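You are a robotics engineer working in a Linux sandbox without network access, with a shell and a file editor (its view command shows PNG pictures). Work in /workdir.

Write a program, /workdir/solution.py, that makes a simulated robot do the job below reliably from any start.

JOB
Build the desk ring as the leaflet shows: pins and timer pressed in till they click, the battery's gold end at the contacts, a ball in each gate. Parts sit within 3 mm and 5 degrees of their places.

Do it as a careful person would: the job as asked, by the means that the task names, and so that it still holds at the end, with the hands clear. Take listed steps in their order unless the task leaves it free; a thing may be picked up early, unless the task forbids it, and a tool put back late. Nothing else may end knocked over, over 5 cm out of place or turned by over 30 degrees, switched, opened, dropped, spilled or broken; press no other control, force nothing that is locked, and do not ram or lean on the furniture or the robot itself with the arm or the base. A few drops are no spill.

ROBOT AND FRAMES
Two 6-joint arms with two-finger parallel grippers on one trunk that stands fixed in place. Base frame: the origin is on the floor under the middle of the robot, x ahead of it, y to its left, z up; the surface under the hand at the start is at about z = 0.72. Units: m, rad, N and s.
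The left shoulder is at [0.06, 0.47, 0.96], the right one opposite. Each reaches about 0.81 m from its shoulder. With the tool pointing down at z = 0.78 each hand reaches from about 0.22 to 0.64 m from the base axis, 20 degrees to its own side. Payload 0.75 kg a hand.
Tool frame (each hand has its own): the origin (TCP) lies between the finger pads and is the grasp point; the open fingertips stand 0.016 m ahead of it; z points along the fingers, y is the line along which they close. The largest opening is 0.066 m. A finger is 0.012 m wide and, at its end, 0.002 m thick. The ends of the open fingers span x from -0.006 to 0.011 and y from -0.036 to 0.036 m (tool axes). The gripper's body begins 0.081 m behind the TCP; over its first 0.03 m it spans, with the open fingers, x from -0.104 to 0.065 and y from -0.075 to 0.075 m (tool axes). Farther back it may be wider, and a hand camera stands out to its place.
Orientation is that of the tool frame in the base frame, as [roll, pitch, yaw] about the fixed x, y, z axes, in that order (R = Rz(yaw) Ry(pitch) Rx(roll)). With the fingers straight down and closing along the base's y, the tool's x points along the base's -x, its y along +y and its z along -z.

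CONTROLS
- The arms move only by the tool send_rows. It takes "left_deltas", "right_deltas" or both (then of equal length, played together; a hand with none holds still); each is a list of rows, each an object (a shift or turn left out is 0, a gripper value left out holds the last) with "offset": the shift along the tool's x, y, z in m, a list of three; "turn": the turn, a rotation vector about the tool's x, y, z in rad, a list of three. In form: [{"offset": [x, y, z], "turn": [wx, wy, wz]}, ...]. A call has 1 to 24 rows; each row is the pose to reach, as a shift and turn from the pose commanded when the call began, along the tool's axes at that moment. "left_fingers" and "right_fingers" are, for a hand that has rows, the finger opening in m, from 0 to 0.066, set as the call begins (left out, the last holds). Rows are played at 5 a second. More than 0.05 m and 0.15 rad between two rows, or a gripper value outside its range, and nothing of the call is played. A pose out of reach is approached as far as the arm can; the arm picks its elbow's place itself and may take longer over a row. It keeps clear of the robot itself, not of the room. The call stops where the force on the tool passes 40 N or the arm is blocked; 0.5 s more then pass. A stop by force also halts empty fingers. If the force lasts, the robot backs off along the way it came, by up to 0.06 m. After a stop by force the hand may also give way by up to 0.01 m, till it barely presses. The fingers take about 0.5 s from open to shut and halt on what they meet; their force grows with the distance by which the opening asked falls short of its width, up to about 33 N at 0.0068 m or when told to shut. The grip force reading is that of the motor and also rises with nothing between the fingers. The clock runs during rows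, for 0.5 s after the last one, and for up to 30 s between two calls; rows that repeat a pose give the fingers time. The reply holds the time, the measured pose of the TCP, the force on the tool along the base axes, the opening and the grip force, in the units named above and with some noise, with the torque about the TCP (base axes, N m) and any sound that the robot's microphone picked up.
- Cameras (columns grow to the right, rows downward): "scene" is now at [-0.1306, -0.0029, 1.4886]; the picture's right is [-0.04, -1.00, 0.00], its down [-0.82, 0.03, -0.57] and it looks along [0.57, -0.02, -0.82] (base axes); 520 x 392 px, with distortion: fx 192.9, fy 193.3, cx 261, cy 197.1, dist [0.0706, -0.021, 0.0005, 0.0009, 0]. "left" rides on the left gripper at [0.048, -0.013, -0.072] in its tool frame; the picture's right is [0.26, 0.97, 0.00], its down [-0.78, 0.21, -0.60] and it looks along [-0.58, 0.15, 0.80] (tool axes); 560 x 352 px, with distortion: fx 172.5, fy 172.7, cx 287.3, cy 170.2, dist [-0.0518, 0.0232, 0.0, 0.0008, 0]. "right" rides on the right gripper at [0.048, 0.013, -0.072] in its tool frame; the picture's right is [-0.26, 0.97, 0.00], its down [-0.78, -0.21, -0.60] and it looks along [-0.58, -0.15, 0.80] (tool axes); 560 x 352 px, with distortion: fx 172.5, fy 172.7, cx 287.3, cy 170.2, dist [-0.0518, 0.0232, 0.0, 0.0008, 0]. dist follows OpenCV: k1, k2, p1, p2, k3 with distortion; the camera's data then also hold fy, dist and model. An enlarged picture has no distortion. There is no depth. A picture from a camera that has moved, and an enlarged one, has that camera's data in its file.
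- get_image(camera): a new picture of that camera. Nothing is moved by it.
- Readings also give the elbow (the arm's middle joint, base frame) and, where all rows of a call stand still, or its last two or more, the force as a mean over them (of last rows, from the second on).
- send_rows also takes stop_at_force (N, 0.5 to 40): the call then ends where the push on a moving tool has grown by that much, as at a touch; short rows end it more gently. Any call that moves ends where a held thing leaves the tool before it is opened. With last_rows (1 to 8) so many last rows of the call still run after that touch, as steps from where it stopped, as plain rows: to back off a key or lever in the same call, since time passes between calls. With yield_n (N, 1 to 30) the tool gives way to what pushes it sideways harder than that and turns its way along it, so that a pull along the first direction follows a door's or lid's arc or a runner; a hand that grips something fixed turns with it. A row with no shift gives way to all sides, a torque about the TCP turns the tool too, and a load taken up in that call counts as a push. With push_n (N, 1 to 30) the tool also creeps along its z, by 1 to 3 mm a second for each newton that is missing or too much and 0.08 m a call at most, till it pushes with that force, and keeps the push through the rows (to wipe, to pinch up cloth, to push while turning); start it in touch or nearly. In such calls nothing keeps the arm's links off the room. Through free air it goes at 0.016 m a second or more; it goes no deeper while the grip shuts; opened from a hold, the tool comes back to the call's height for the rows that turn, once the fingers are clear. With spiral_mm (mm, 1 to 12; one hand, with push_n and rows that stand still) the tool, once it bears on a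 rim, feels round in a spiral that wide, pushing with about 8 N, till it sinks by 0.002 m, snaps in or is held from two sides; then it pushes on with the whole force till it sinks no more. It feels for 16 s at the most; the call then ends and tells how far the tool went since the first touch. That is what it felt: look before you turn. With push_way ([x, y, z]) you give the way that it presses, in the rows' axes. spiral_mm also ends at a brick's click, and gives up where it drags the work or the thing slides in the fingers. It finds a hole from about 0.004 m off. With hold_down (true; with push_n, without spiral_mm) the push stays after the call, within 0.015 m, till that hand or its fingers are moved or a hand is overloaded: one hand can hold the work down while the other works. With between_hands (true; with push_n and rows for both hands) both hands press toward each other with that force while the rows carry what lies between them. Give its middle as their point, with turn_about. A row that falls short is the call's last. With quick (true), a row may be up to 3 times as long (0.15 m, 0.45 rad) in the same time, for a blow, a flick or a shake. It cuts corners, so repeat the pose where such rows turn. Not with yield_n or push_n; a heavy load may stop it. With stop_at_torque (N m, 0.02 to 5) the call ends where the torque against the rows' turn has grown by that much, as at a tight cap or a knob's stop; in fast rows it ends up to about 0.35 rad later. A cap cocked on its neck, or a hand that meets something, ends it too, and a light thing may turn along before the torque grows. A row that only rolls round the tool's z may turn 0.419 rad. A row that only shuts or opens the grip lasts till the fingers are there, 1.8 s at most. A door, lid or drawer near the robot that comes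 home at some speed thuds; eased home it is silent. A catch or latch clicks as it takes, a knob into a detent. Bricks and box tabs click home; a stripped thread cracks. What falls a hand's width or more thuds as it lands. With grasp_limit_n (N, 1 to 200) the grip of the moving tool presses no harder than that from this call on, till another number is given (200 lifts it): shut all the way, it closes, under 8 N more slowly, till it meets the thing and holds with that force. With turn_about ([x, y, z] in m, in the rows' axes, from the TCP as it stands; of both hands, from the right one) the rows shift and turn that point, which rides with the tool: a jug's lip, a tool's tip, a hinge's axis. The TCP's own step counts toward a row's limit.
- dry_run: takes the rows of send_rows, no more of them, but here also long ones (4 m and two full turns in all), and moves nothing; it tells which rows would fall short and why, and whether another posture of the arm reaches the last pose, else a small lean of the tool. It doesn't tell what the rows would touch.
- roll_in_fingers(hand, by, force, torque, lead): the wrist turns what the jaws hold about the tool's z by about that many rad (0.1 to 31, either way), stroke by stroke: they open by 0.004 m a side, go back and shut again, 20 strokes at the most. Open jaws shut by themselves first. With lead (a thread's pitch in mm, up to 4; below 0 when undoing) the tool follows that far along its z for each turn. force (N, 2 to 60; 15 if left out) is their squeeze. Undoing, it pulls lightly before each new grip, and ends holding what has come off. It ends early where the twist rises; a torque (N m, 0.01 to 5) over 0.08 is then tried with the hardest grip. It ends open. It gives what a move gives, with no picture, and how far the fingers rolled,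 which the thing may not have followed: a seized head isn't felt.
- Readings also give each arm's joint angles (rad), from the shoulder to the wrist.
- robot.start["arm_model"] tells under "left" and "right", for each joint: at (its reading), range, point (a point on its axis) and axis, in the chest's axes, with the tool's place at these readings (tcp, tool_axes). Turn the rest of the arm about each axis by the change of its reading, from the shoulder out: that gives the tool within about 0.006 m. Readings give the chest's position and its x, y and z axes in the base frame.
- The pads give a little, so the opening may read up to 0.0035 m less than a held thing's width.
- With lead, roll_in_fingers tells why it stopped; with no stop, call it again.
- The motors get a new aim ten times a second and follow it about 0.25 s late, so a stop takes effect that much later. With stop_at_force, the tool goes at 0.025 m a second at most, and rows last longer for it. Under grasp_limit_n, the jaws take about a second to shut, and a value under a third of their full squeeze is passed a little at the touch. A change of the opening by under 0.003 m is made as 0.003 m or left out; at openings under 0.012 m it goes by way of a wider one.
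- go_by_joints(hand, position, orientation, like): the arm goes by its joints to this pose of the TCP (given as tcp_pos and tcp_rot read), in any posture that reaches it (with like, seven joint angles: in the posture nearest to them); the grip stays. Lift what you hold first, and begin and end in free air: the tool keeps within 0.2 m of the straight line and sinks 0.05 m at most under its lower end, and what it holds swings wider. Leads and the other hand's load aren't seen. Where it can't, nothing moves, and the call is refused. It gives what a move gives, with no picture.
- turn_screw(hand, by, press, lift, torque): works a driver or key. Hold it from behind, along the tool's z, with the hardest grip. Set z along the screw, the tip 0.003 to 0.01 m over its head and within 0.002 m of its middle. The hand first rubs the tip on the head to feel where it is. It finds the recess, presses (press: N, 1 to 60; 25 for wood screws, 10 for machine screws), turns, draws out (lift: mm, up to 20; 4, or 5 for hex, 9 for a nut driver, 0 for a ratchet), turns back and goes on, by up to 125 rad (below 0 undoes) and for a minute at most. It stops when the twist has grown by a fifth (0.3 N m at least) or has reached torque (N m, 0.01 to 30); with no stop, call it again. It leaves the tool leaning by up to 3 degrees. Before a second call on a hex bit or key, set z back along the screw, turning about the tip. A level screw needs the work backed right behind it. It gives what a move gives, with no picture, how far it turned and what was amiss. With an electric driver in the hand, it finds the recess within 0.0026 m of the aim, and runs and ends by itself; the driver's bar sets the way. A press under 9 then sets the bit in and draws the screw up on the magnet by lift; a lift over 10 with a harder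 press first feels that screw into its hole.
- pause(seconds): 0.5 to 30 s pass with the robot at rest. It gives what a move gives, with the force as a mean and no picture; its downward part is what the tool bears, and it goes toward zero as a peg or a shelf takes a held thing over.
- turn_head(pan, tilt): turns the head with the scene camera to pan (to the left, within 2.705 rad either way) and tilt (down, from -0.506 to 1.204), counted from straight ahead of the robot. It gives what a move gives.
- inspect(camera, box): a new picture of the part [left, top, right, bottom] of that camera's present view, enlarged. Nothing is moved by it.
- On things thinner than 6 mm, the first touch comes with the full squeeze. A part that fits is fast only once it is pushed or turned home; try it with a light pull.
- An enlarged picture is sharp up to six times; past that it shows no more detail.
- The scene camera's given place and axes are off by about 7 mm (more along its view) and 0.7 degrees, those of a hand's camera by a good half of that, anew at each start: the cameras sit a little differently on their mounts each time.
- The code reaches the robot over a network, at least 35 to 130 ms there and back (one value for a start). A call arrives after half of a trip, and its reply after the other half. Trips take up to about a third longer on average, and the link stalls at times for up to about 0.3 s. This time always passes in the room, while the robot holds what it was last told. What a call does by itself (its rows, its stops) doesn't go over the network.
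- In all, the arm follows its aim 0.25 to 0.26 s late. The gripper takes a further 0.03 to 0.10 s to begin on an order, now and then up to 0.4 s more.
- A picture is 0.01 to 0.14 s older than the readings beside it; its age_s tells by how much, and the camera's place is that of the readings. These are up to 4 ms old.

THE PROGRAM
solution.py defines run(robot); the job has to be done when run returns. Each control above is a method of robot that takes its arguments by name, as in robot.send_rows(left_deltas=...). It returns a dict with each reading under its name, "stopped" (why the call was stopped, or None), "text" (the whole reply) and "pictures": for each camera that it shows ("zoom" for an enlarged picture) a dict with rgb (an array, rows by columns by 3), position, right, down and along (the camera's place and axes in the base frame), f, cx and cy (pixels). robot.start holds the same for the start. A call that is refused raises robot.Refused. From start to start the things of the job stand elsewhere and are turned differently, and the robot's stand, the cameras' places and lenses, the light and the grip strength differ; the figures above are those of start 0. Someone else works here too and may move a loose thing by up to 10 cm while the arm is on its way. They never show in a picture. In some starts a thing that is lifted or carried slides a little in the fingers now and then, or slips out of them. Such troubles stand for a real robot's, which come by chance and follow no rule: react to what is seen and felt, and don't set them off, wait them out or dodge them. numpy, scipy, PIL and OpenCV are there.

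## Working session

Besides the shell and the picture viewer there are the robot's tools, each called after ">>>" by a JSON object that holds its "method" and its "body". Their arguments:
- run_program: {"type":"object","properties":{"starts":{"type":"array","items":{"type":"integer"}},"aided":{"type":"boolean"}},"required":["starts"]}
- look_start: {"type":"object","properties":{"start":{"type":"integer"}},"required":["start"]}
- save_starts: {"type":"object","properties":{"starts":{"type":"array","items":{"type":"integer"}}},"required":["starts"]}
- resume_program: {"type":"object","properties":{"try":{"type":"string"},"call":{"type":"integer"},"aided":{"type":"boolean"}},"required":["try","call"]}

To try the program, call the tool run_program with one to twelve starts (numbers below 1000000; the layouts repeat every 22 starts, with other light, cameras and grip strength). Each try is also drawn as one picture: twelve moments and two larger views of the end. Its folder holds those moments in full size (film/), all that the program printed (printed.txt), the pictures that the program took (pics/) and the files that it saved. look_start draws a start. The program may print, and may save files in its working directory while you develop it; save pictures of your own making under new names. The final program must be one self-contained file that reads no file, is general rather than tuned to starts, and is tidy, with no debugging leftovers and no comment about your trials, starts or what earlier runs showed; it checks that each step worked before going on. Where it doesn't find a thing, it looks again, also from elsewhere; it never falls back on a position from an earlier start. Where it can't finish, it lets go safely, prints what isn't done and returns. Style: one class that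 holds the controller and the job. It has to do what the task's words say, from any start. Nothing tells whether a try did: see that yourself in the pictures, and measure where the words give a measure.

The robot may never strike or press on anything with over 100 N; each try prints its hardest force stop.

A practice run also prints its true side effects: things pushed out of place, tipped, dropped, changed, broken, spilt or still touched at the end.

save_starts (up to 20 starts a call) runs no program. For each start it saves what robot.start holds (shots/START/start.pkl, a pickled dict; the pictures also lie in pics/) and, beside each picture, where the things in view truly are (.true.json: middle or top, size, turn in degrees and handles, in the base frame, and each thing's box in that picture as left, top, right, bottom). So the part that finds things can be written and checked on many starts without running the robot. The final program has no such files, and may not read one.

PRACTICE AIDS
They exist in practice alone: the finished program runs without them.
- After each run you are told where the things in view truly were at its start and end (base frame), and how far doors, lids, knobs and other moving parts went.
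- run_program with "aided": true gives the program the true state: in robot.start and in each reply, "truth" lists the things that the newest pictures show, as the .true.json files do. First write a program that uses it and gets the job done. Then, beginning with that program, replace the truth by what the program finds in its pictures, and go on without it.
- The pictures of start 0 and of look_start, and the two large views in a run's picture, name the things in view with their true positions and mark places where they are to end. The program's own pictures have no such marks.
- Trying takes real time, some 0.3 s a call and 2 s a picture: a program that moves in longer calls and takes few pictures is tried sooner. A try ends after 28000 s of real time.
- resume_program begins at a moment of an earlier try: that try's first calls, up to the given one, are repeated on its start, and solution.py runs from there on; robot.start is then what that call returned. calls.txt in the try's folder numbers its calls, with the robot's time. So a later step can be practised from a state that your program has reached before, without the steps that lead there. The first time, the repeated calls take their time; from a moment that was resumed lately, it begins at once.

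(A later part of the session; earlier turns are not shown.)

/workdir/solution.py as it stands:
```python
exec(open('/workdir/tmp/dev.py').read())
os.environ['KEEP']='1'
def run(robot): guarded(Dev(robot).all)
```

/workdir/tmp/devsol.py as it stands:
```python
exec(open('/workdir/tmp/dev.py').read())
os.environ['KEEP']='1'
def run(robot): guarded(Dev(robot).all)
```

```bash
cd /workdir && sed -n 290,560p src/i_job.py; cat src/z_run.py; cat tmp/dev.py
```

```text
            middle = apply(off, kind.shape.middle) - kind.shape.middle
            middle[2] -= np.clip(middle[2], 0, above)
            angle = np.arccos(((np.einsum('ij,kij->k', off[:3, :3], kind.turns[:, :3, :3]).max() - 1) / 2).clip(-1, 1))
            if (np.array([np.linalg.norm(middle), angle]) < SEAT_PLAY.get(kind.name, (2 * MM, 3.5 * DEG))).all():
                return number
        return None

    def check_put(self, arm, part):
        """See where a part has come to lie, and whether that is a seat."""
        views, part.examined = self.measure_part(arm, part, 0.01), True
        if self.fixture_under(part.pose) is self.board:
            seen = part.pose
            board = self.measure_fixture(self.board, views)
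            part.pose = self.board.pose @ inverse(board) @ seen
            part.seat = self.seat_at(part.kind, part.pose, 0.01 * (part.kind.name in PRESSED))
            if part.seat is not None and (self.clicked or part.kind.name not in PRESSED):
                self.mark_home(part)
        else:
            self.measure_neighbours(part, views)

    def mark_home(self, part):
        part.home, part.pose = True, self.board.pose @ part.kind.seats[part.seat]
        self.update_assembly()

    def carry(self, parts, goals):
        """Carry one of these parts one leg on the way to one of the goals."""
        kind, under_way = parts[0].kind, [part for part in parts if part is self.last or self.fixture_under(part.pose) is self.board]
        parts = under_way or parts
        ground = self.ground(*under_way)
        leg = next_leg(self.arms, parts, [self.ground(part) for part in parts], goals,
                       lambda: self.stops(parts, ground), ground)
        if leg is None:
            self.get_at(parts)
        elif self.take(leg):
            self.last = leg.part
            self.put(leg.arm, leg.to)

    def get_at(self, parts):
        """No way is known for these parts: look at them from close by, or take away what lies next to one."""
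        for part in parts:
            if not part.examined:
                return self.examine(part)
        self.troubles += 1
        others = [other for other in self.parts if other.seat is None and other.kind is not parts[0].kind]
        gaps = [min(np.linalg.norm(other.pose[:3, 3] - part.pose[:3, 3]) for part in parts) for other in others]
        if min(gaps, default=1) > 0.09:
            raise RuntimeError(f'no hand can get a {parts[0].kind.name} to its place')
        self.clear_away(others[np.argmin(gaps)], self.board.pose)

    def free_holes(self, kind, ground):
        holes = [self.tray.pose @ nest for nest in kind.nests] if kind.name == 'pin' else []
        return [hole for hole in holes if ground[0][cells(hole[:3, 3])] < TRAY_TOP + 5 * MM]

    def stops(self, parts, ground):
        """Where such parts can be set down on their way."""
        kind = parts[0].kind
        tumbled = kind.name != 'pin' and any(part.pose[2, 2] < 0.7 for part in parts)
        waits = [self.board.pose @ wait for wait in kind.waits]
        return (resting_places(self.arms, kind, kind.rests if tumbled else kind.rests[:1], ground)
                + [wait for wait in waits if headroom(ground[2], wait[None], kind.footing)[0] > -MM]
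                + self.free_holes(kind, ground) + self.goals(kind) * (kind.name == 'pin'))

    def goals(self, kind):
        return [shift(0, 0, kind.release) @ self.board.pose @ kind.seats[number] for number in self.open_seats(kind)]

    def hand_over(self, part, height):
        """The handiest arm and pose for shut fingertips at this height over the top of a part."""
        top = np.r_[apply(part.pose, part.kind.shape.middle)[:2], apply(part.pose, part.kind.shape.corners)[:, 2].max()]
        tips = np.array([pointing(top + height * UP, bearing, lean) @ shift(0, 0, -0.0155)
                         for bearing in np.arange(24) * np.pi / 12 for lean in np.arange(-4, 7) * 0.12])
        ground = self.ground(part)
        costs = np.array([rate_grips(arm, shift(0, 0, -0.004) @ tips, np.full(len(tips), -0.005), ground)[0] for arm in self.arms])
        if costs.min() == np.inf:
            raise RuntimeError(f'no hand can get over the {part.kind.name}')
        number, best = np.unravel_index(costs.argmin(), costs.shape)
        return self.arms[number], tips[best]

    def examine(self, part):
        """Take a close look at a part that may be in a seat."""
        arm, pose = self.hand_over(part, 0.045)
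        self.travel(arm, pose, fingers=0.06)
        self.clicked = False
        self.check_put(arm, part)

    def press(self, part):
        """Push a pin or the timer home with shut fingers, till it clicks or is all the way down."""
        arm, tip = self.hand_over(part, 0)
        self.travel(arm, shift(0, 0, 0.04) @ tip, fingers=0.04)
        before = apply(part.pose, part.kind.shape.middle)
        board = self.measure_fixture(self.board, self.measure_part(arm, part, 0.008))
        seen = apply(part.pose, part.kind.shape.middle)
        tip = shift(seen - before) @ tip
        goal = shift(0, 0, min(apply(board @ part.kind.seats[part.seat], part.kind.shape.middle)[2] - seen[2], 0)) @ tip
        self.approach(arm, shift(0, 0, 0.02) @ tip, shift(0, 0, 0.006) @ tip, step=0.005, fingers=0)
        self.clicked = False
        self.line(arm, tip, step=0.003, push=-2 * UP)
        self.bear_down(arm, goal)
        off = (self.grip(arm) - goal)[:3, 3]
        if self.clicked or off[2] < 1.5 * MM and np.linalg.norm(off[:2]) < SLID_OFF:
            self.mark_home(part)
        self.line(arm, shift(0, 0, 0.045) @ tip)
        if not part.home:
            raise RuntimeError(f'the {part.kind.name} did not click')

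    # ------------------------------------------------------------ the board

    def in_the_way(self, goal):
        """The things that the board would meet, or that lie on it, as it slides to a pose."""
        way = difference(goal, self.board.pose)
        passed = [inverse(displaced(self.board.pose, way * share)) for share in (0.25, 0.5, 0.75, 1)]
        return [thing for thing in self.things(self.board) if thing.seat is None
                and min(np.abs(apply(back @ thing.pose, thing.kind.footing)[:, :2]).max(1).min() for back in passed) < 0.128]

    def clear_away(self, part, board_pose):
        """Put a part where it stays handy, away from the finished ring at its present place and at another."""
        kind, ring = part.kind, []
        for pose in (self.board.pose, board_pose):
            ring.append(Record(kind=self.board.kind, pose=shift(0, 0, 4 * MM) @ pose))
            ring += [Record(kind=other, pose=pose @ seat) for other in self.kinds for seat in other.seats]
        ground = ground_of(self.table, self.things() + ring)
        rests = sorted(kind.rests, key=lambda rest: -rest[2, :3] @ part.pose[2, :3])[:1]
        places = resting_places(self.arms, kind, rests, ground) + self.free_holes(kind, ground)
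        taking = grip_table(self.arms, kind, [part.pose], self.ground(part)).costs
        costs = (taking + 2 * grip_table(self.arms, kind, places, ground).costs).min((1, 2)) if places else np.inf
        if np.min(costs) == np.inf:
            raise RuntimeError(f'no hand can take the {kind.name} out of the way')
        self.carry([part], [places[costs.argmin()]])

    def slide_board(self, ahead):
        """One step toward having the board square to the table, with its middle this far ahead."""
        square = np.round(heading(self.board.pose) / (np.pi / 2)) * np.pi / 2
        goals = [shift(ahead, self.board.pose[1, 3] + aside, BOARD_TOP) @ about('z', yaw)
                 for aside in (0, -0.015, 0.015, -0.03, 0.03) for yaw in (square, heading(self.board.pose))]
        goal = min(goals, key=lambda goal: sum(9 if thing.kind.grips is None else 1 for thing in self.in_the_way(goal)))
        for thing in self.in_the_way(goal):
            if thing.kind.grips is not None:
                return self.clear_away(thing, goal)
        here = grip_table(self.arms, self.board.kind, [self.board.pose], self.ground())
        there = grip_table(self.arms, self.board.kind, [goal], ground_of(self.table, []))
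        costs = (here.costs + there.costs)[0]
        if costs.min() == np.inf:
            raise RuntimeError('no hand can move the board')
        a, g = np.unravel_index(costs.argmin(), costs.shape)
        arm, hold, opening = self.arms[a], self.board.kind.grips.poses[g], here.openings[0, a, g]
        self.travel(arm, shift(0, 0, HOVER) @ self.board.pose @ hold, fingers=0.066)
        self.reach_for(arm, self.measure_fixture(self.board, [self.look(arm)]) @ hold, opening)
        self.measure_fixture(self.board, [self.look(arm)])
        self.close_on(arm, self.board.kind.grips.widths[g], opening)
        hold = inverse(self.board.pose) @ self.grip(arm)
        self.line(arm, goal @ hold, step=0.008, push=3.5 * unit((goal - self.board.pose)[:3, 3]))
        self.set_fixture(self.board, self.grip(arm) @ inverse(hold))
        self.let_go(arm, opening)
        self.measure_fixture(self.board, [self.look(arm)])
        if self.board.pose[0, 3] > ahead + 0.015:
            raise RuntimeError('the board has not come all the way')

    # ------------------------------------------------------------ the job

    def advance(self, kind):
        """Do the next thing that this step of the leaflet needs."""
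        near = np.clip(0.41, self.edge + 0.106, self.edge + 0.122)
        aboard = [part for part in self.parts if part.seat is None and self.fixture_under(part.pose) is self.board]
        unsure = [part for part in aboard if not part.examined]
        strays = [part for part in aboard if part.kind is not kind]
        if unsure:
            self.examine(unsure[0])
        elif self.board.pose[0, 3] > near + 0.015 and self.troubles % 4 < 3:
            self.slide_board(near)
        elif strays:
            self.clear_away(strays[0], self.board.pose)
        elif self.open_seats(kind) and not self.loose(kind):
            self.look_for(kind)
        elif self.open_seats(kind):
            self.carry(self.loose(kind), self.goals(kind))
        else:
            self.press(next(part for part in self.parts if part.kind is kind and part.seat is not None and not part.home))

    def look_for(self, kind):
        self.survey()
        for arm, aside in itertools.product(self.arms, (0.3, 0.6)):
            if not self.loose(kind):
                self.scan(arm, aside)
        if not self.loose(kind):
            raise RuntimeError(f'a {kind.name} is nowhere to be seen')

    def undone(self):
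        return [kind for kind in self.kinds if sum(part.kind is kind and part.home for part in self.parts) < len(kind.seats)]

    def dispose(self, arm, kind):
        """Go on with a part that is still in a hand: to its seat again, else back to where it lay or to a free place."""
        part, ground = arm.holding, self.ground()
        arm.tries += 1
        self.set_fingers(arm, 0)
        self.check_grasp(arm)
        for poses in (self.goals(kind) if part.kind is kind and arm.tries < 3 else [],
                      [arm.origin] * (arm.tries < 4),
                      resting_places(self.arms, part.kind, part.kind.rests[:1], ground) + self.free_holes(part.kind, ground),
                      self.goals(kind) if part.kind is kind else []):
            costs = [self.rate_turns(arm, pose, ground)[0].min() for pose in poses]
            if min(costs, default=np.inf) < np.inf and arm.tries < 6:
                return self.put(arm, poses[np.argmin(costs)])
        return self.lower(arm)

    def progress(self):
        return sum(part.home + (part.seat is not None) for part in self.parts)

    def build(self):
        """Work through the leaflet. After a trouble, and at the end, look the table over and go on from what is there."""
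        look_again, best, steps = self.table is None, 0, 0
        while steps < MOST_STEPS and self.troubles < MOST_TROUBLES:
            steps += 1
            try:
                full = [arm for arm in self.arms if arm.holding]
                raw = [arm for arm in self.arms if not arm.calibrated]
                if full:
                    self.dispose(full[0], self.undone()[0])
                elif look_again:
                    self.survey()
                    look_again = False
                elif not self.undone():
                    return
                elif raw:
                    self.calibrate_arm(raw[0])
                else:
                    self.advance(self.undone()[0])
                    look_again = not self.undone()
            except TROUBLES as trouble:
                self.note(trouble)
                look_again = True
            if self.progress() > best:
                best, steps, self.troubles = self.progress(), 0, 0
                for arm in self.arms:
                    arm.mishaps = []

    def note(self, trouble):
        """Shun the hand pose in which a trouble came; if troubles keep coming, distrust the arm's calibration."""
        print(f'Looking again: {trouble}.')
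        self.troubles += 1
        for arm in self.arms:
            if not arm.parked:
                arm.mishaps.append(self.grip(arm))
                arm.calibrated &= self.troubles % 5 > 0

    def lower(self, arm):
        """Set what a hand holds straight down on what is below it."""
        part, grip = arm.holding, self.grip(arm)
        room = headroom(self.ground()[2], (grip @ inverse(arm.hold))[None], part.kind.footing)[0]
        self.line(arm, shift(0, 0, -room) @ grip, push=-UP)
        part.pose, part.examined = self.grip(arm) @ inverse(arm.hold), False
        self.let_go(arm, self.opening(arm) + 0.012)

    def finish(self):
        """Leave the hands empty and clear, and tell what isn't done."""
        for arm in self.arms:
            for _ in range(6):
                with suppress(*TROUBLES):
                    if arm.holding:
                        self.dispose(arm, None)
        for arm in self.arms:
            with suppress(*TROUBLES):
                self.park(arm)
        names = ', '.join(kind.name for kind in self.undone())
        print(f'Not done: {names}.' if names else 'The desk ring is built.')


def run(robot):
    job = DeskRing(robot)
    job.build()
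    job.finish()
# dev wrapper: logs calls, fits and poses
import glob,pickle,time,sys,os,traceback,resource,functools
os.environ['OMP_NUM_THREADS']='1'
_src=''.join(open(f).read() for f in sorted(glob.glob('/workdir/src/[a-y]_*.py')))
open('all.py','w').write(_src); exec(compile(_src,os.path.abspath('all.py'),'exec'))
cv2.setNumThreads(1)
np.set_printoptions(precision=1,suppress=True,linewidth=200)
LOG=open('log.txt','w'); JOB=[None]; NF=[0]
def log(*a): print(f'[{JOB[0].ncall} {time.process_time():.0f}s]',*a,file=LOG,flush=True)
def d6(a,b,mid=np.zeros(3)):
    e=difference(a@shift(mid),b@shift(mid)); return f'{e[:3]*1e3}{e[3:]/DEG}'
def snap(views,shape,pose,tag):
    v=views[0]; im=np.clip(255*(v.rgb/255.)**(1/1.3),0,255).astype(np.uint8); im=cv2.resize(im,None,fx=2,fy=2,interpolation=cv2.INTER_CUBIC)
    ch=outline(v,shape,pose,500)[0]
    if len(ch):
        for p in (pixels_of(v,apply(pose,shape.points[ch]))+.5)*2-.5: cv2.circle(im,(int(p[0]*16),int(p[1]*16)),16,(0,255,255),-1,cv2.LINE_AA,4)
    os.makedirs('fits',exist_ok=True); cv2.imwrite(f'fits/{tag}.jpg',im[...,::-1],[1,80])
_refind=refind
def refind(views,shape,guess,*a,**k):
    f=_refind(views,shape,guess,*a,**k); j=JOB[0]; NF[0]+=1
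    name=next((q.name for q in j.kinds+[j.tray.kind] if q.shape is shape),'board'); who=sys._getframe(1).f_code.co_name[8:]
    log(f'  fit#{NF[0]} {who} {name} q{f.quality:.2f} n{f.count}',d6(f.pose,guess,shape.middle))
    if who!='neighbours':
        snap(views,shape,f.pose,f'{NF[0]:03d}')
        if os.environ.get('KEEP') or f.quality<.7: pickle.dump(dict(views=[{x:y for x,y in vars(v).items() if x not in('tone','maps','hiding')} for v in views],hiding=[(s.triangles.astype(np.float32),s.middle,s.radius,p) for s,p in views[0].hiding],name=name,guess=guess,a=a,k=k,pose=f.pose,home=[(p.kind.name,p.seat) for p in j.parts if p.home]),open(f'fits/{NF[0]:03d}.pkl','wb'))
    return f
_next=next_leg
def next_leg(*a):
    l=_next(*a)
    if l:
        G=l.part.pose@l.turn@l.hold
        log(f'LEG {l.part.kind.name} {l.arm.name} cost {l.cost:.1f} from {l.part.pose[:3,3]*1e3} tilt {np.arccos(-G[2,2].clip(-1,1))/DEG:.0f} w {l.width*1e3:.1f} hold {l.hold[:3,3]*1e3} skew {turn_of(l.skew)/DEG} to {l.to[:3,3]*1e3}')
    return l
class Dev(DeskRing):
    ncall=0
    def __init__(s,robot): JOB[0]=s; super().__init__(robot)
    def call(s,control,**k):
        r=super().call(control,**k); s.ncall+=1
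        extra=[l.replace('the commanded pose is now the measured one','CM').replace('it sank and bears again, or is held from two sides','SANK').replace('tool went since the first touch','') for l in r['text'].split('\n') if not l.startswith(('time','left_','right_','chest','head pan','left joints','right joints','stops so far'))]
        if r.get('stopped') or extra and control not in('inspect','get_image'): log('  !!',control,bool(r.get('stopped')),' / '.join(extra)[:400])
        return r
    def line(s,arm,*g,**k):
        super().line(arm,*g,**k); log('  line',sys._getframe(1).f_code.co_name,d6(s.grip(arm),g[-1]),'F',np.array(s.reply[arm.name+'_contact_force']),f'w{s.opening(arm)*1e3:.1f}',k.get('push',''))
    def send(s,arm,*a,**k):
        r=super().send(arm,*a,**k); f=sys._getframe(1)
        if f.f_code.co_name=='bear_down': log('  bear',f.f_locals['force'],d6(s.grip(arm),f.f_locals['goal']),'F',np.array(s.reply[arm.name+'_contact_force']))
        return r
    def pin_in_hole(s,arm,pose):
        old=s.seat_at; s.seat_at=lambda k,X,a:(s.report(Record(kind=k,pose=X,seat='held')),old(k,X,a))[1]
        try: return super().pin_in_hole(arm,pose)
        finally: del s.seat_at
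    def travel(s,arm,g,**k):
        super().travel(arm,g,**k); log('  travel',arm.name,g[:3,3]*1e3,d6(s.grip(arm),g))
    def calibrate_camera(s,arm): super().calibrate_camera(arm); log('cam',arm.name,arm.camera_known)
    def calibrate_arm(s,arm): super().calibrate_arm(arm); log('arm',arm.name,arm.error*1e3)
    def survey(s):
        super().survey(); log('SURVEY edge',round(s.edge,3),'board',s.board.pose[:2,3]*1e3,round(heading(s.board.pose)/DEG),'missing',[k.name for k in s.kinds if s.missing(k)],[(p.kind.name[:4],*np.round(p.pose[:3,3]*1e3).astype(int).tolist()) for p in s.parts if not p.home and p.pose is not None])
    def note(s,t): log('TROUBLE',t,'' if isinstance(t,RuntimeError) else traceback.format_exc()); print(s.ncall,end=' '); super().note(t)
    def all(s): s.build(); s.finish()
    def advance(s,kind):
        s.dump(); super().advance(kind)
    def check_put(s,arm,part):
        old=s.mark_home; s.mark_home=lambda p:(s.report(p),old(p))
        try: super().check_put(arm,part)
        finally: del s.mark_home
        if not part.home: s.report(part)
    def report(s,p):
        S=min((s.board.pose@x@t for x in p.kind.seats for t in p.kind.turns[:24]),key=lambda X:np.linalg.norm(difference(X,p.pose)*[1,1,1,.01,.01,.01]))
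        log('PUT',p.kind.name,'seat',p.seat,d6(p.pose,S,p.kind.shape.middle))
    def dump(s):
        os.makedirs('state',exist_ok=True)
        pickle.dump(dict(arms=[{k:v for k,v in vars(a).items() if k!='holding'} for a in s.arms],fix=[t.pose for t in(s.board,s.tray,s.leaflet)],parts=[{**vars(p),'kind':p.kind.name} for p in s.parts],head=s.head_error,edge=s.edge,ys=np.flatnonzero(s.table[700]>=np.float32(TABLE))[[0,-1]]*MM+MAP_CORNER[1],last=[p is s.last for p in s.parts],pics={k:{**v,'rgb':v['rgb']*0} for k,v in s.robot.start['pictures'].items()} if not os.path.exists('state/pics.pkl') else None),open(f'state/{s.ncall}.pkl','wb'))
        if not os.path.exists('state/pics.pkl'): os.system(f'cp state/{s.ncall}.pkl state/pics.pkl')
    def load(s,run,n):
        D=pickle.load(open(f'/workdir/runs/{run}/state/{n}.pkl','rb')); K={k.name:k for k in s.kinds}
        for a,d in zip(s.arms,D['arms']): vars(a).update(d)
        for t,X in zip((s.board,s.tray,s.leaflet),D['fix']): t.pose=X
        s.parts=[Record(**{**p,'kind':K[p['kind']]}) for p in D['parts']]; s.head_error,s.edge=D['head'],D['edge']; s.table=table_map(s.edge,*D['ys'])
        s.last=next((p for p,l in zip(s.parts,D['last']) if l),None); s.update_assembly(); s.ncall=n
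        s.robot.start['pictures']=pickle.load(open(f'/workdir/runs/{run}/state/pics.pkl','rb'))['pics']
def guarded(f):
    try: f()
    except Exception: log(traceback.format_exc()); print(traceback.format_exc()[-200:])
    j=JOB[0]; print('calls',j.ncall,'cpu',round(time.process_time()),'MB',resource.getrusage(0).ru_maxrss//1024,'undone',[k.name for k in j.undone()])
```

```bash
cd /workdir && cat tmp/sym.py tmp/symall.sh tmp/t_find.py tmp/mk_over.py vt.py tmp/ed.py tmp/sum.py tmp/lg.sh; ls runs/025_start23 runs/025_start23/pics | head -60; df -h . | tail -1
```

```text
import os; os.environ['OMP_NUM_THREADS']='1'
from vt import *
import time,traceback
cv2.setNumThreads(1)
class Sym(DeskRing):
    def __init__(s,n,seed=0):
        super().__init__(Record(start={})); D=pickle.load(open(f'/workdir/tmp/det{n}.pkl','rb')); s.K={k.name:k for k in s.kinds}; s.n=n
        s.rng=np.random.default_rng(n+100*seed); s.out=[]; s.edge=D['edge']; s.G={a.name:np.eye(4) for a in s.arms}; s.w=.066
        for name,X in D['things']:
            if name in s.K: s.parts.append(Record(kind=s.K[name],pose=X,seat=None,home=False,examined=False))
            else: getattr(s,name).pose=levelled(X,BOARD_TOP) if name=='board' else X
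        ys=[t.pose[1,3] for t in s.things()]; s.table=table_map(s.edge,min(ys)-.03,max(ys)+.03)
        for a in s.arms: a.calibrated=True; a.error=s.rng.normal(0,1,9)*[.015,.002,.002,.025,.02,.035,.006,.006,.001]; a.parked=True
    def grip(s,a): return s.G[a.name]
    def opening(s,a): return s.w
    def travel(s,a,g,fingers=None):
        for b in s.arms: b.parked=b is not a
        s.G[a.name]=g
        if leeway(joints_for(a,g))<-.05: s.out.append('REACH!')
    def line(s,a,*g,**k):
        s.G[a.name]=g[-1]
        if leeway(joints_for(a,g[-1]))<-.05: s.out.append('reach!')
    def park(s,a): a.parked=True
    def survey(s): pass
    def scan(s,*a): pass
    def look(s,*a): return None
    def set_fingers(s,*a): pass
    def send(s,*a,**k): pass
    def jit(s,X,mid,t,r): return turned(shift(*s.rng.normal(0,t,2),0)@X,mid,(0,0,s.rng.normal(0,r)))
    def measure_part(s,a,p,reach=0):
        if s.fixture_under(p.pose) is not s.board and s.seat_at(p.kind,p.pose,.01) is None:
            X=s.jit(p.pose,p.kind.shape.middle,1.5*MM,.06 if p.kind.name=='pin' else .02); H=s.ground(p)[1]
            if headroom(H,X[None],p.kind.footing)[0]>=min(headroom(H,p.pose[None],p.kind.footing)[0],0)-MM: p.pose=X
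    def measure_neighbours(s,*a): pass
    def measure_fixture(s,f,v): s.set_fixture(f,s.jit(f.pose,np.zeros(3),.5*MM,.001)); return f.pose
    def measure_hold(s,a,around): a.hold=a.hold@shift(*s.rng.normal(0,.8*MM,3)*[1,0,1]); a.sure=True
    def close_on(s,a,w,o): s.w=w-MM
    def pin_in_hole(s,a,pose): return pose
    def press(s,p): s.hand_over(p,0); s.out.append('P'); s.mark_home(p)
    def take(s,leg):
        ok=super().take(leg); s.out.append(f"{leg.part.kind.name[:3]}{leg.arm.name[0].upper()}{leg.cost:.0f}"+('' if ok else 'x')+('' if leg.skew[0,0]+leg.skew[1,1]>1.999 else 'S')); return ok
    def examine(s,p): s.out.append('E'); super().examine(p)
    def slide_board(s,x): s.out.append('B'); super().slide_board(x)
    def note(s,t):
        s.out.append(f'<{str(t)[:34]}>'); s.troubles+=3
        for a in s.arms:
            if not a.parked: a.mishaps.append(s.grip(a))
        s.dump()
    def survey(s):
        for a in s.arms: a.parked=True
    def dump(s): pickle.dump(dict(fix=[t.pose for t in(s.board,s.tray,s.leaflet)],parts=[{**vars(p),'kind':p.kind.name} for p in s.parts],err=[a.error for a in s.arms]),open(f'/workdir/tmp/sym{s.n}.pkl','wb'))
    def restore(s):
        D=pickle.load(open(f'/workdir/tmp/sym{s.n}.pkl','rb'))
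        for t,X in zip((s.board,s.tray,s.leaflet),D['fix']): t.pose=X
        s.parts=[Record(**{**p,'kind':s.K[p['kind']]}) for p in D['parts']]
        for a,e in zip(s.arms,D['err']): a.error=e
        return s
def topdown(s,extra=()):
    H=s.ground()[0][200:850,150:1350][::-1,::-1]; im=cv2.applyColorMap(np.clip((H-.71)*4500,0,255).astype(np.uint8),cv2.COLORMAP_TURBO)[...,::-1]; return np.ascontiguousarray(im)
if __name__=='__main__':
    for n in sys.argv[2:]:
        t=time.time(); s=Sym(int(n),int(sys.argv[1]))
        try: s.build()
        except Exception: s.out.append(traceback.format_exc()[-300:])
        o=[x for k,x in enumerate(s.out) if not(x[0]=='<' and x in s.out[:k])]
        print(n,'OK ' if not s.undone() else 'FAIL',f'{time.time()-t:.0f}s',' '.join(o)[:420],flush=True)
cd /workdir; seed=$1; shift; L=${@:-$(seq 22 41)}
echo $L | tr ' ' '\n' | xargs -P2 -n1 python tmp/sym.py $seed | sort > tmp/sym.txt; cat tmp/sym.txt
__name__='x'
exec(open('/workdir/tmp/mk_over.py').read())
board,tray,leaf,parts=make_kit()
NAME={'coil block':'coil block','gate block':'gate block','grey curve':'grey ring curve','green curve':'green ring curve','pin':'ring pin','timer':'lap timer','battery':'battery pack','ball':'runner ball'}
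for s in map(int,sys.argv[1:]):
    o,T=load_over(s); t0=time.time(); free=o.shown.copy(); things=[]; out=f'{s}:'
    X=find_fixture(o,board,free,rise=.015,lean=.012)
    tb=[t for t in T if t['name']=='ring board'][0]; B=shift(tb['centre'])@about('z',tb['yaw']*DEG)
    g=fit([o],board.shape,X,[.01,.01,.012,.012,.012,.1],(2,1.5,1,1)); out+=f' b{merit(o,board,g):.2f}'
    o.pose=B@inverse(g.pose)@o.pose; things.append(Record(kind=board,pose=B))
    edge=near_edge(o,B); out+=f' e{B[0,3]-edge:.3f}'
    free&=on_plane(o,np.indices(o.size).T,TABLE)[:,0].reshape(free.shape)>edge
    things.append(Record(kind=tray,pose=find_fixture(o,tray,free)))
    X=find_leaflet(o,leaf,B); out+=f' l{fit([o],leaf.shape,X,[1e-4]*6,(1,)).quality:.2f}'
    heights=ground_of(np.full(MAP_SIZE,TABLE,np.float32),things)[0]
    things.append(Record(kind=leaf,pose=X)); free&=~cover(o,apply(X,leaf.shape.triangles),6)
    for th in things[:2]:
        free&=~cover(o,apply(th.pose,th.kind.shape.triangles[th.kind.shape.colours!=th.kind.colour]))
    for kind in [parts[k] for k in (3,0,1,6,5,2,4,7)]:
        out+=f' |{kind.name[:3]}'
        for f in find_parts(o,kind,len(kind.seats),things,free,heights):
            c=apply(f.pose,kind.shape.middle); d=min([np.linalg.norm(c[:2]-t['centre'][:2]) for t in T if t['name']==NAME[kind.name]]+[9])
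            out+=f' {f.merit*100:.0f}'+('' if d<.007 else f'({d*1e3:.0f})' if d<.03 else '(-)')
            things.append(Record(kind=kind,pose=f.pose)); free&=~cover(o,apply(f.pose,kind.shape.triangles))
    print(out,f'{time.time()-t0:.0f}s',flush=True)
    o.hiding=[(things[1].kind.shape,things[1].pose)]
    Image.fromarray(overlay(o,[(t.kind.shape,t.pose) for t in things],1)).save(f'tmp/det{s}.png')
    pickle.dump(dict(things=[(t.kind.name,t.pose) for t in things],edge=edge,cam=o.pose),open(f'tmp/det{s}.pkl','wb'))
exec(open('/workdir/vt.py').read())
import time
def load_over(s):
    d=glob.glob(f'/workdir/runs/01[34]_start{s}')[0]
    vs=[make_view(p,told_pose(p)) for p in map(loadpic,sorted(glob.glob(d+'/pics/*zoom*.png')))]
    o=overhead(vs,np.array([.2,-.68]),np.array([.95,.68])); o.rgb=o.tone.clip(0,255).astype(np.uint8)
    return o,pickle.load(open(d+'/truth.pkl','rb'))
if __name__=='__main__':
    t=time.time(); board,tray,leaf,parts=make_kit(); print(time.time()-t,[(k.name,len(k.grips.costs),len(k.skin),len(k.rests)) for k in [board]+parts])
    ims=[]
    for s in (31,27):
        t=time.time(); o,T=load_over(s); print(time.time()-t,near_edge(o))
        C=dict(zip(COLOURS,o.colours))
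        for trio in (('orange','green','grey'),('wood','yellow','black'),('purple','table','blue')):
            ims.append(cv2.resize((np.dstack([C[c] for c in trio])*255).astype(np.uint8),None,fx=.33,fy=.33,interpolation=cv2.INTER_AREA))
    sheet(ims,3)
"dev tools: load sources, pictures; overlay; fit model parameters"
import glob, json, os, sys, pickle
from PIL import Image
_src=''.join(open(_f).read() for _f in sorted(glob.glob('/workdir/src/[a-y]_*.py')))
open('/workdir/tmp/all.py','w').write(_src); exec(compile(_src,'/workdir/tmp/all.py','exec'))
np.set_printoptions(precision=4,suppress=True,linewidth=170)
def loadpic(f):
    p=json.load(open(f[:-4]+'.json')); p['rgb']=np.array(Image.open(f).convert('RGB')); return p
def overlay(view,items,scale=2,crop=None,gain=1.0):
    im=np.clip(255*(view.rgb/255.)**(1/gain),0,255).astype(np.uint8)
    im=cv2.resize(im,None,fx=scale,fy=scale,interpolation=cv2.INTER_CUBIC)
    pts=[]
    for k,(shape,pose) in enumerate(items):
        ch,con=outline(view,shape,pose,1500)
        if len(ch)==0: continue
        px=(pixels_of(view,apply(pose,shape.points[ch]))+.5)*scale-.5; pts.append(px)
        for p in px: cv2.circle(im,(int(p[0]*16),int(p[1]*16)),12,[(0,255,255),(255,0,255),(255,255,0),(0,0,255)][k%4],-1,cv2.LINE_AA,4)
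    if crop and pts:
        c=(pts[0].min(0)+pts[0].max(0))/2; H,W=im.shape[:2]
        x=int(np.clip(c[0]-crop[0]/2,0,max(0,W-crop[0]))); y=int(np.clip(c[1]-crop[1]/2,0,max(0,H-crop[1])))
        im=im[y:y+crop[1],x:x+crop[0]]
    return im
def sheet(ims,cols,out='/workdir/tmp/m.png',labels=None):
    h=max(i.shape[0] for i in ims); w=max(i.shape[1] for i in ims)
    M=np.zeros((h*((len(ims)+cols-1)//cols),w*cols,3),np.uint8)
    for k,i in enumerate(ims):
        i=np.ascontiguousarray(i)
        if labels: cv2.putText(i,str(labels[k]),(3,14),0,0.45,(255,0,0),1,cv2.LINE_AA)
        M[k//cols*h:k//cols*h+i.shape[0],k%cols*w:k%cols*w+i.shape[1]]=i
    Image.fromarray(M).save(out)
def fitparams(build,P,free,views,poses,widths=(4,3,2,1.5,1,1),spacing=1.0,sig=3.0,psd=None):
    P=dict(P); P0=dict(P); poses=list(poses); pri=list(poses); n=len(free)
    for width in widths:
        S=make_shape(build(P),spacing)
        dC=[]
        for k in free:
            Q=dict(P); Q[k]+=0.01; dC.append((np.vstack([s[0] for s in build(Q)])*MM-S.corners)/0.01)
        N=n+6*len(views); H=np.eye(N)*1e-3; g=np.zeros(N); rs=[]
        H[:n,:n]=np.eye(n)/sig**2; g[:n]=[(P0[k]-P[k])/sig**2 for k in free]
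        for j,(v,X) in enumerate(zip(views,poses)):
            if psd is not None:
                i=slice(n+6*j,n+6*j+6); W=np.diag(1/np.array(psd)**2); H[i,i]+=W; g[i]+=W@difference(pri[j],X)
            ch=outline(v,S,X,1500)[0]; pts=apply(X,S.points[ch])
            at,ac=project_edges(v,S,X,ch); off,w=match_edges(v,at,ac,width)
            sl=np.stack([np.einsum('ij,ij->i',pixels_of(v,pts+1e-5*a)-at,ac) for a in np.eye(3)],1)/1e-5
            J=np.zeros((len(ch),N)); J[:,n+6*j:n+6*j+6]=np.c_[sl,np.cross(pts-X[:3,3],sl)]
            e=S.edges[ch]; a=e[:,0].astype(int); b=e[:,1].astype(int); t=e[:,2:3]
            for k in range(n): J[:,k]=np.einsum('ij,ij->i',(dC[k][a]*(1-t)+dC[k][b]*t)@X[:3,:3].T,sl)
            tr=w/(1+(off/(.7*width))**2)**2/(0.5*width)**2
            H+=J.T@(J*tr[:,None]); g+=J.T@(tr*off); rs.append(round(float((np.minimum(w*2,1)*np.exp(-.5*(off/.9)**2)).mean()),2))
        d=np.linalg.solve(H,g)
        for k in range(n): P[free[k]]+=d[k]
        poses=[displaced(X,d[n+6*j:n+6*j+6]) for j,X in enumerate(poses)]
    sd=np.sqrt(np.diag(np.linalg.inv(H)))
    print(rs,' '.join(f"{k}={P[k]:.2f}({sd[i]:.2f})" for i,k in enumerate(free)))
    return P,poses
def toolpose(r,h): return frame(Rotation.from_euler('xyz',r[h+'_tcp_rot']).as_matrix(),r[h+'_tcp_pos'])
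def plot(series,title='',size=(400,260),line=False):
    im=np.full((size[1],size[0],3),255,np.uint8)
    X=np.concatenate([np.asarray(s[0],float) for s in series]); Y=np.concatenate([np.asarray(s[1],float) for s in series])
    lo=np.array([X.min(),Y.min()]); sp=np.maximum(np.array([X.max(),Y.max()])-lo,1e-9)
    px=lambda x,y:(int(40+(x-lo[0])/sp[0]*(size[0]-50)),int(size[1]-20-(y-lo[1])/sp[1]*(size[1]-35)))
    for k in(0,1):
        st=10**np.floor(np.log10(sp[k]/3)); st*=[1,2,5][int(sp[k]/st>8)+int(sp[k]/st>16)]
        for t in np.arange(np.ceil(lo[k]/st),(lo[k]+sp[k])/st)*st:
            a,b=(px(t,lo[1]),px(t,lo[1]+sp[1])) if k==0 else (px(lo[0],t),px(lo[0]+sp[0],t))
            cv2.line(im,a,b,(220,220,220)); cv2.putText(im,f'{t:g}',(a[0]-8,a[1]+14) if k==0 else (0,a[1]+3),0,.33,(0,0,0),1,cv2.LINE_AA)
    for (x,y),c in zip(series,itertools.cycle([(0,0,255),(255,0,0),(0,150,0),(200,0,200),(0,170,170),(200,130,0)])):
        P=[px(a,b) for a,b in zip(x,y)]
        for p in P: cv2.circle(im,p,2,c,-1)
        if line: cv2.polylines(im,[np.array(P)],False,c,1)
    cv2.putText(im,title,(45,11),0,.4,(0,0,0),1,cv2.LINE_AA)
    return im
def loadviews(f):
    V=pickle.load(open(f,'rb'))['views']
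    for d in V:
        v=Record(**d['view'],hiding=[(make_shape(finger_pair(d['w'][h]/MM,1),100),d['grip'][h]) for h in d['grip']])
        v.tone=cv2.GaussianBlur(v.rgb.astype(np.float32),(0,0),.6); v.maps=None; d['v']=v
    return V
def gam(im,g=1.5): return np.clip(255*(im/255.)**(1/g),0,255).astype(np.uint8)
def loadfit(f):
    d=pickle.load(open(f,'rb')); vs=[]
    for v in d['views']:
        v=Record(**v,maps=None,hiding=[(Record(triangles=t.astype(float),middle=m,radius=r),p) for t,m,r,p in d['hiding']]); v.tone=cv2.GaussianBlur(v.rgb.astype(np.float32),(0,0),.6); vs.append(v)
    d['views']=vs; return d
def showfits(run,ks,cols=2,s=.7):
    d=glob.glob(f'/workdir/runs/{run}*')[0]
    sheet([cv2.resize(np.array(Image.open(f'{d}/fits/{k:03d}.jpg')),None,fx=s,fy=s,interpolation=cv2.INTER_AREA) for k in ks],cols,labels=ks)
def loadjob(run,n=None):
    "offline controller with the state dumped at call n (the last one before n)"
    d=glob.glob(f'/workdir/runs/{run}*')[0]; ns=sorted(int(f.split('/')[-1][:-4]) for f in glob.glob(d+'/state/[0-9]*.pkl')); n=max(k for k in ns if n is None or k<=n)
    D=pickle.load(open(f'{d}/state/{n}.pkl','rb')); s=DeskRing(Record(start={})); K={k.name:k for k in s.kinds}
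    for a,x in zip(s.arms,D['arms']): vars(a).update(x)
    for t,X in zip((s.board,s.tray,s.leaflet),D['fix']): t.pose=X
    s.parts=[Record(**{**p,'kind':K[p['kind']]}) for p in D['parts']]; s.head_error,s.edge=D['head'],D['edge']; s.table=table_map(s.edge,*D['ys'])
    s.last=next((p for p,l in zip(s.parts,D['last']) if l),None); s.update_assembly(); s.K=K; s.dir=d; s.n=n; return s
def surveys(d):
    out=[]; cur=None
    for f in sorted(glob.glob(d+'/pics/*.png'),key=lambda f:int(f.split('/')[-1].split('_')[0])):
        if f.endswith('scene.png'): cur=[f]; out.append(cur)
        elif f.endswith('zoom.png') and cur is not None and json.load(open(f[:-4]+'.json'))['position'][2]>1.3: cur.append(f)
        else: cur=None
    return [c for c in out if len(c)>3]
def surveyview(s,k):
    c=surveys(s.dir)[k]; pose=s.head_error@told_pose(loadpic(c[0]))
    v=overhead([make_view(loadpic(f),pose) for f in c[1:]],np.array([0.2,-0.68]),np.array([0.95,0.68])); v.rgb=v.tone.clip(0,255).astype(np.uint8); return v
def rep(f,*pairs):
    f=f if '/' in f else [g for g in __import__('glob').glob('/workdir/src/*.py') if g.split('/')[-1].startswith(f)][0]
    s=open(f).read()
    for a,b in zip(pairs[::2],pairs[1::2]):
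        assert s.count(a)==1,(s.count(a),a)
        s=s.replace(a,b)
    open(f,'w').write(s)
def setdef(f,name,text):
    "replace a function or method (up to the next def/section at the same or lower indent)"
    import re
    f=[g for g in __import__('glob').glob('/workdir/src/*.py') if g.split('/')[-1].startswith(f)][0]
    s=open(f).read(); m=re.search(r'^( *)def '+name+r'\(',s,re.M); ind=len(m.group(1))
    lines=s[m.start():].split('\n'); n=1
    while n<len(lines) and (not lines[n].strip() or len(lines[n])-len(lines[n].lstrip())>ind): n+=1
    while not lines[n-1].strip(): n-=1
    rest='\n'.join(lines[n:])
    s=s[:m.start()]+(text.strip('\n')+'\n'+rest if text.strip() else rest.lstrip('\n'))
    open(f,'w').write(s)
import sys,glob,re
for d in sorted(glob.glob(f'/workdir/runs/{sys.argv[1]}*')):
    L=open(d+'/log.txt').read().split('\n')
    print('==',d.split('/')[-1],'legs',sum('LEG' in l for l in L),'spirals',sum('!!' in l and 'right tool' not in l and (': [' in l) for l in L),'approaches',sum('line approach' in l for l in L),L[-2][:60])
    for l in L:
        m=re.search(r'fit#\d+ (\w+) .* q([\d.]+)',l)
        if 'TROUBLE' in l or 'Error' in l or 'PUT' in l and 'None' in l or m and m.group(1)!='neighbours' and float(m.group(2))<.5 or '!!' in l and 'SANK' not in l and 'heard: snap'!=l.split('False ')[-1].strip(): print('  ',l[:150])
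lg () 
{ 
    awk -v a=$2 -v b=$3 '{n=substr($1,2)+0} n>=a&&n<=b' runs/$1/log.txt | grep -v "neighbours" | cut -c1-${4:-135}
}
runs/025_start23:
all.py
calls.txt
film
film.png
fits
log.txt
pics
printed.txt
solution.py
state

runs/025_start23/pics:
000_left.json
000_left.png
000_right.json
000_right.png
000_scene.json
000_scene.png
005_scene.json
005_scene.png
006_zoom.json
006_zoom.png
007_zoom.json
007_zoom.png
008_zoom.json
008_zoom.png
009_zoom.json
009_zoom.png
010_zoom.json
010_zoom.png
011_zoom.json
011_zoom.png
012_zoom.json
012_zoom.png
013_zoom.json
013_zoom.png
014_zoom.json
014_zoom.png
015_right.json
015_right.png
017_zoom.json
017_zoom.png
020_right.json
020_right.png
022_right.json
022_right.png
025_right.json
025_right.png
029_right.json
029_right.png
030_left.json
030_left.png
031_zoom.json
031_zoom.png
036_left.json
036_left.png
039_left.json
039_left.png
042_left.json
/dev/vda        252G  5.2G   77G   7% /
```

View /workdir/tmp/d_022_start36.png

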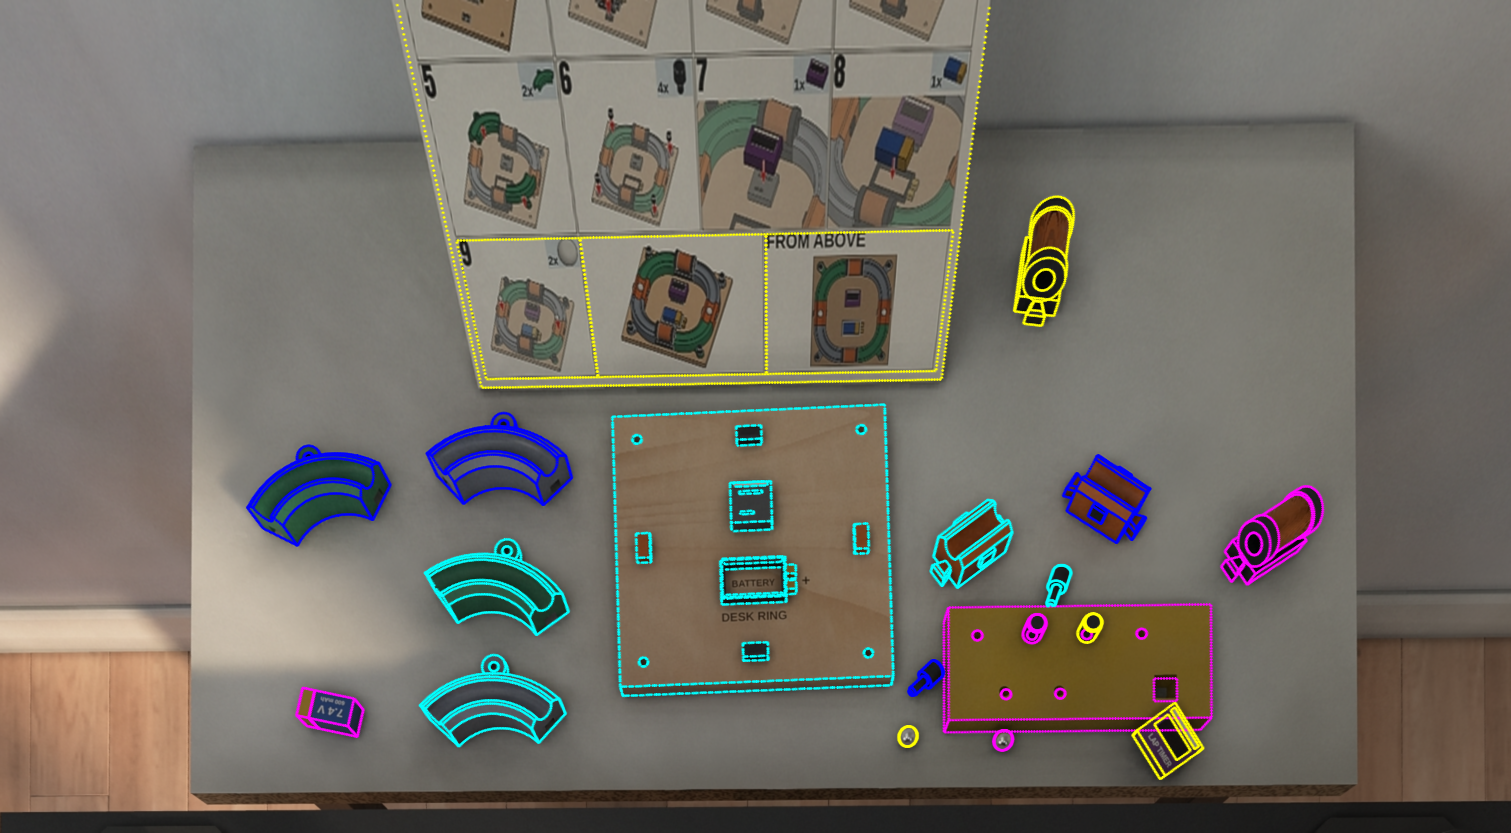

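View /workdir/tmp/m.png

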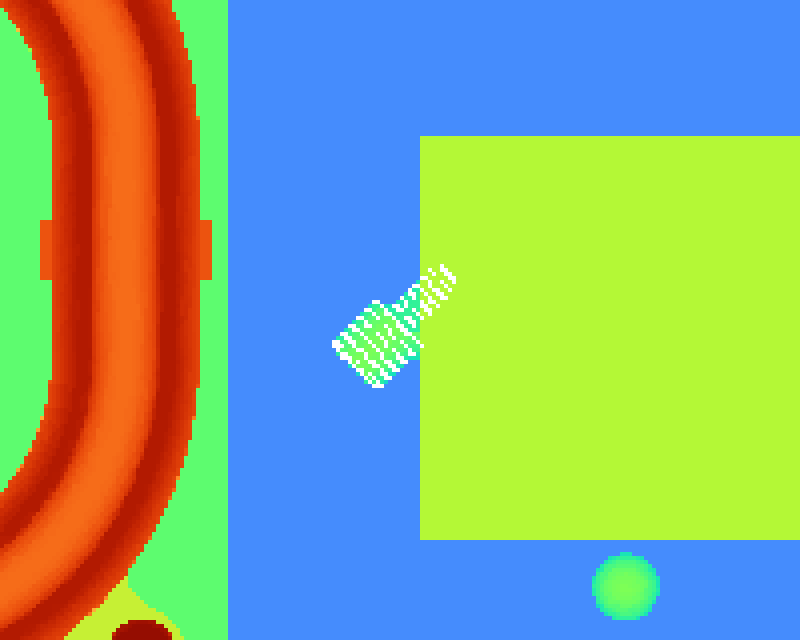

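```bash
cd /workdir && cp tmp/devsol.py solution.py && rm -rf runs/015* runs/016* runs/017* runs/018* runs/019* runs/020*
```

```text
(no output)
```

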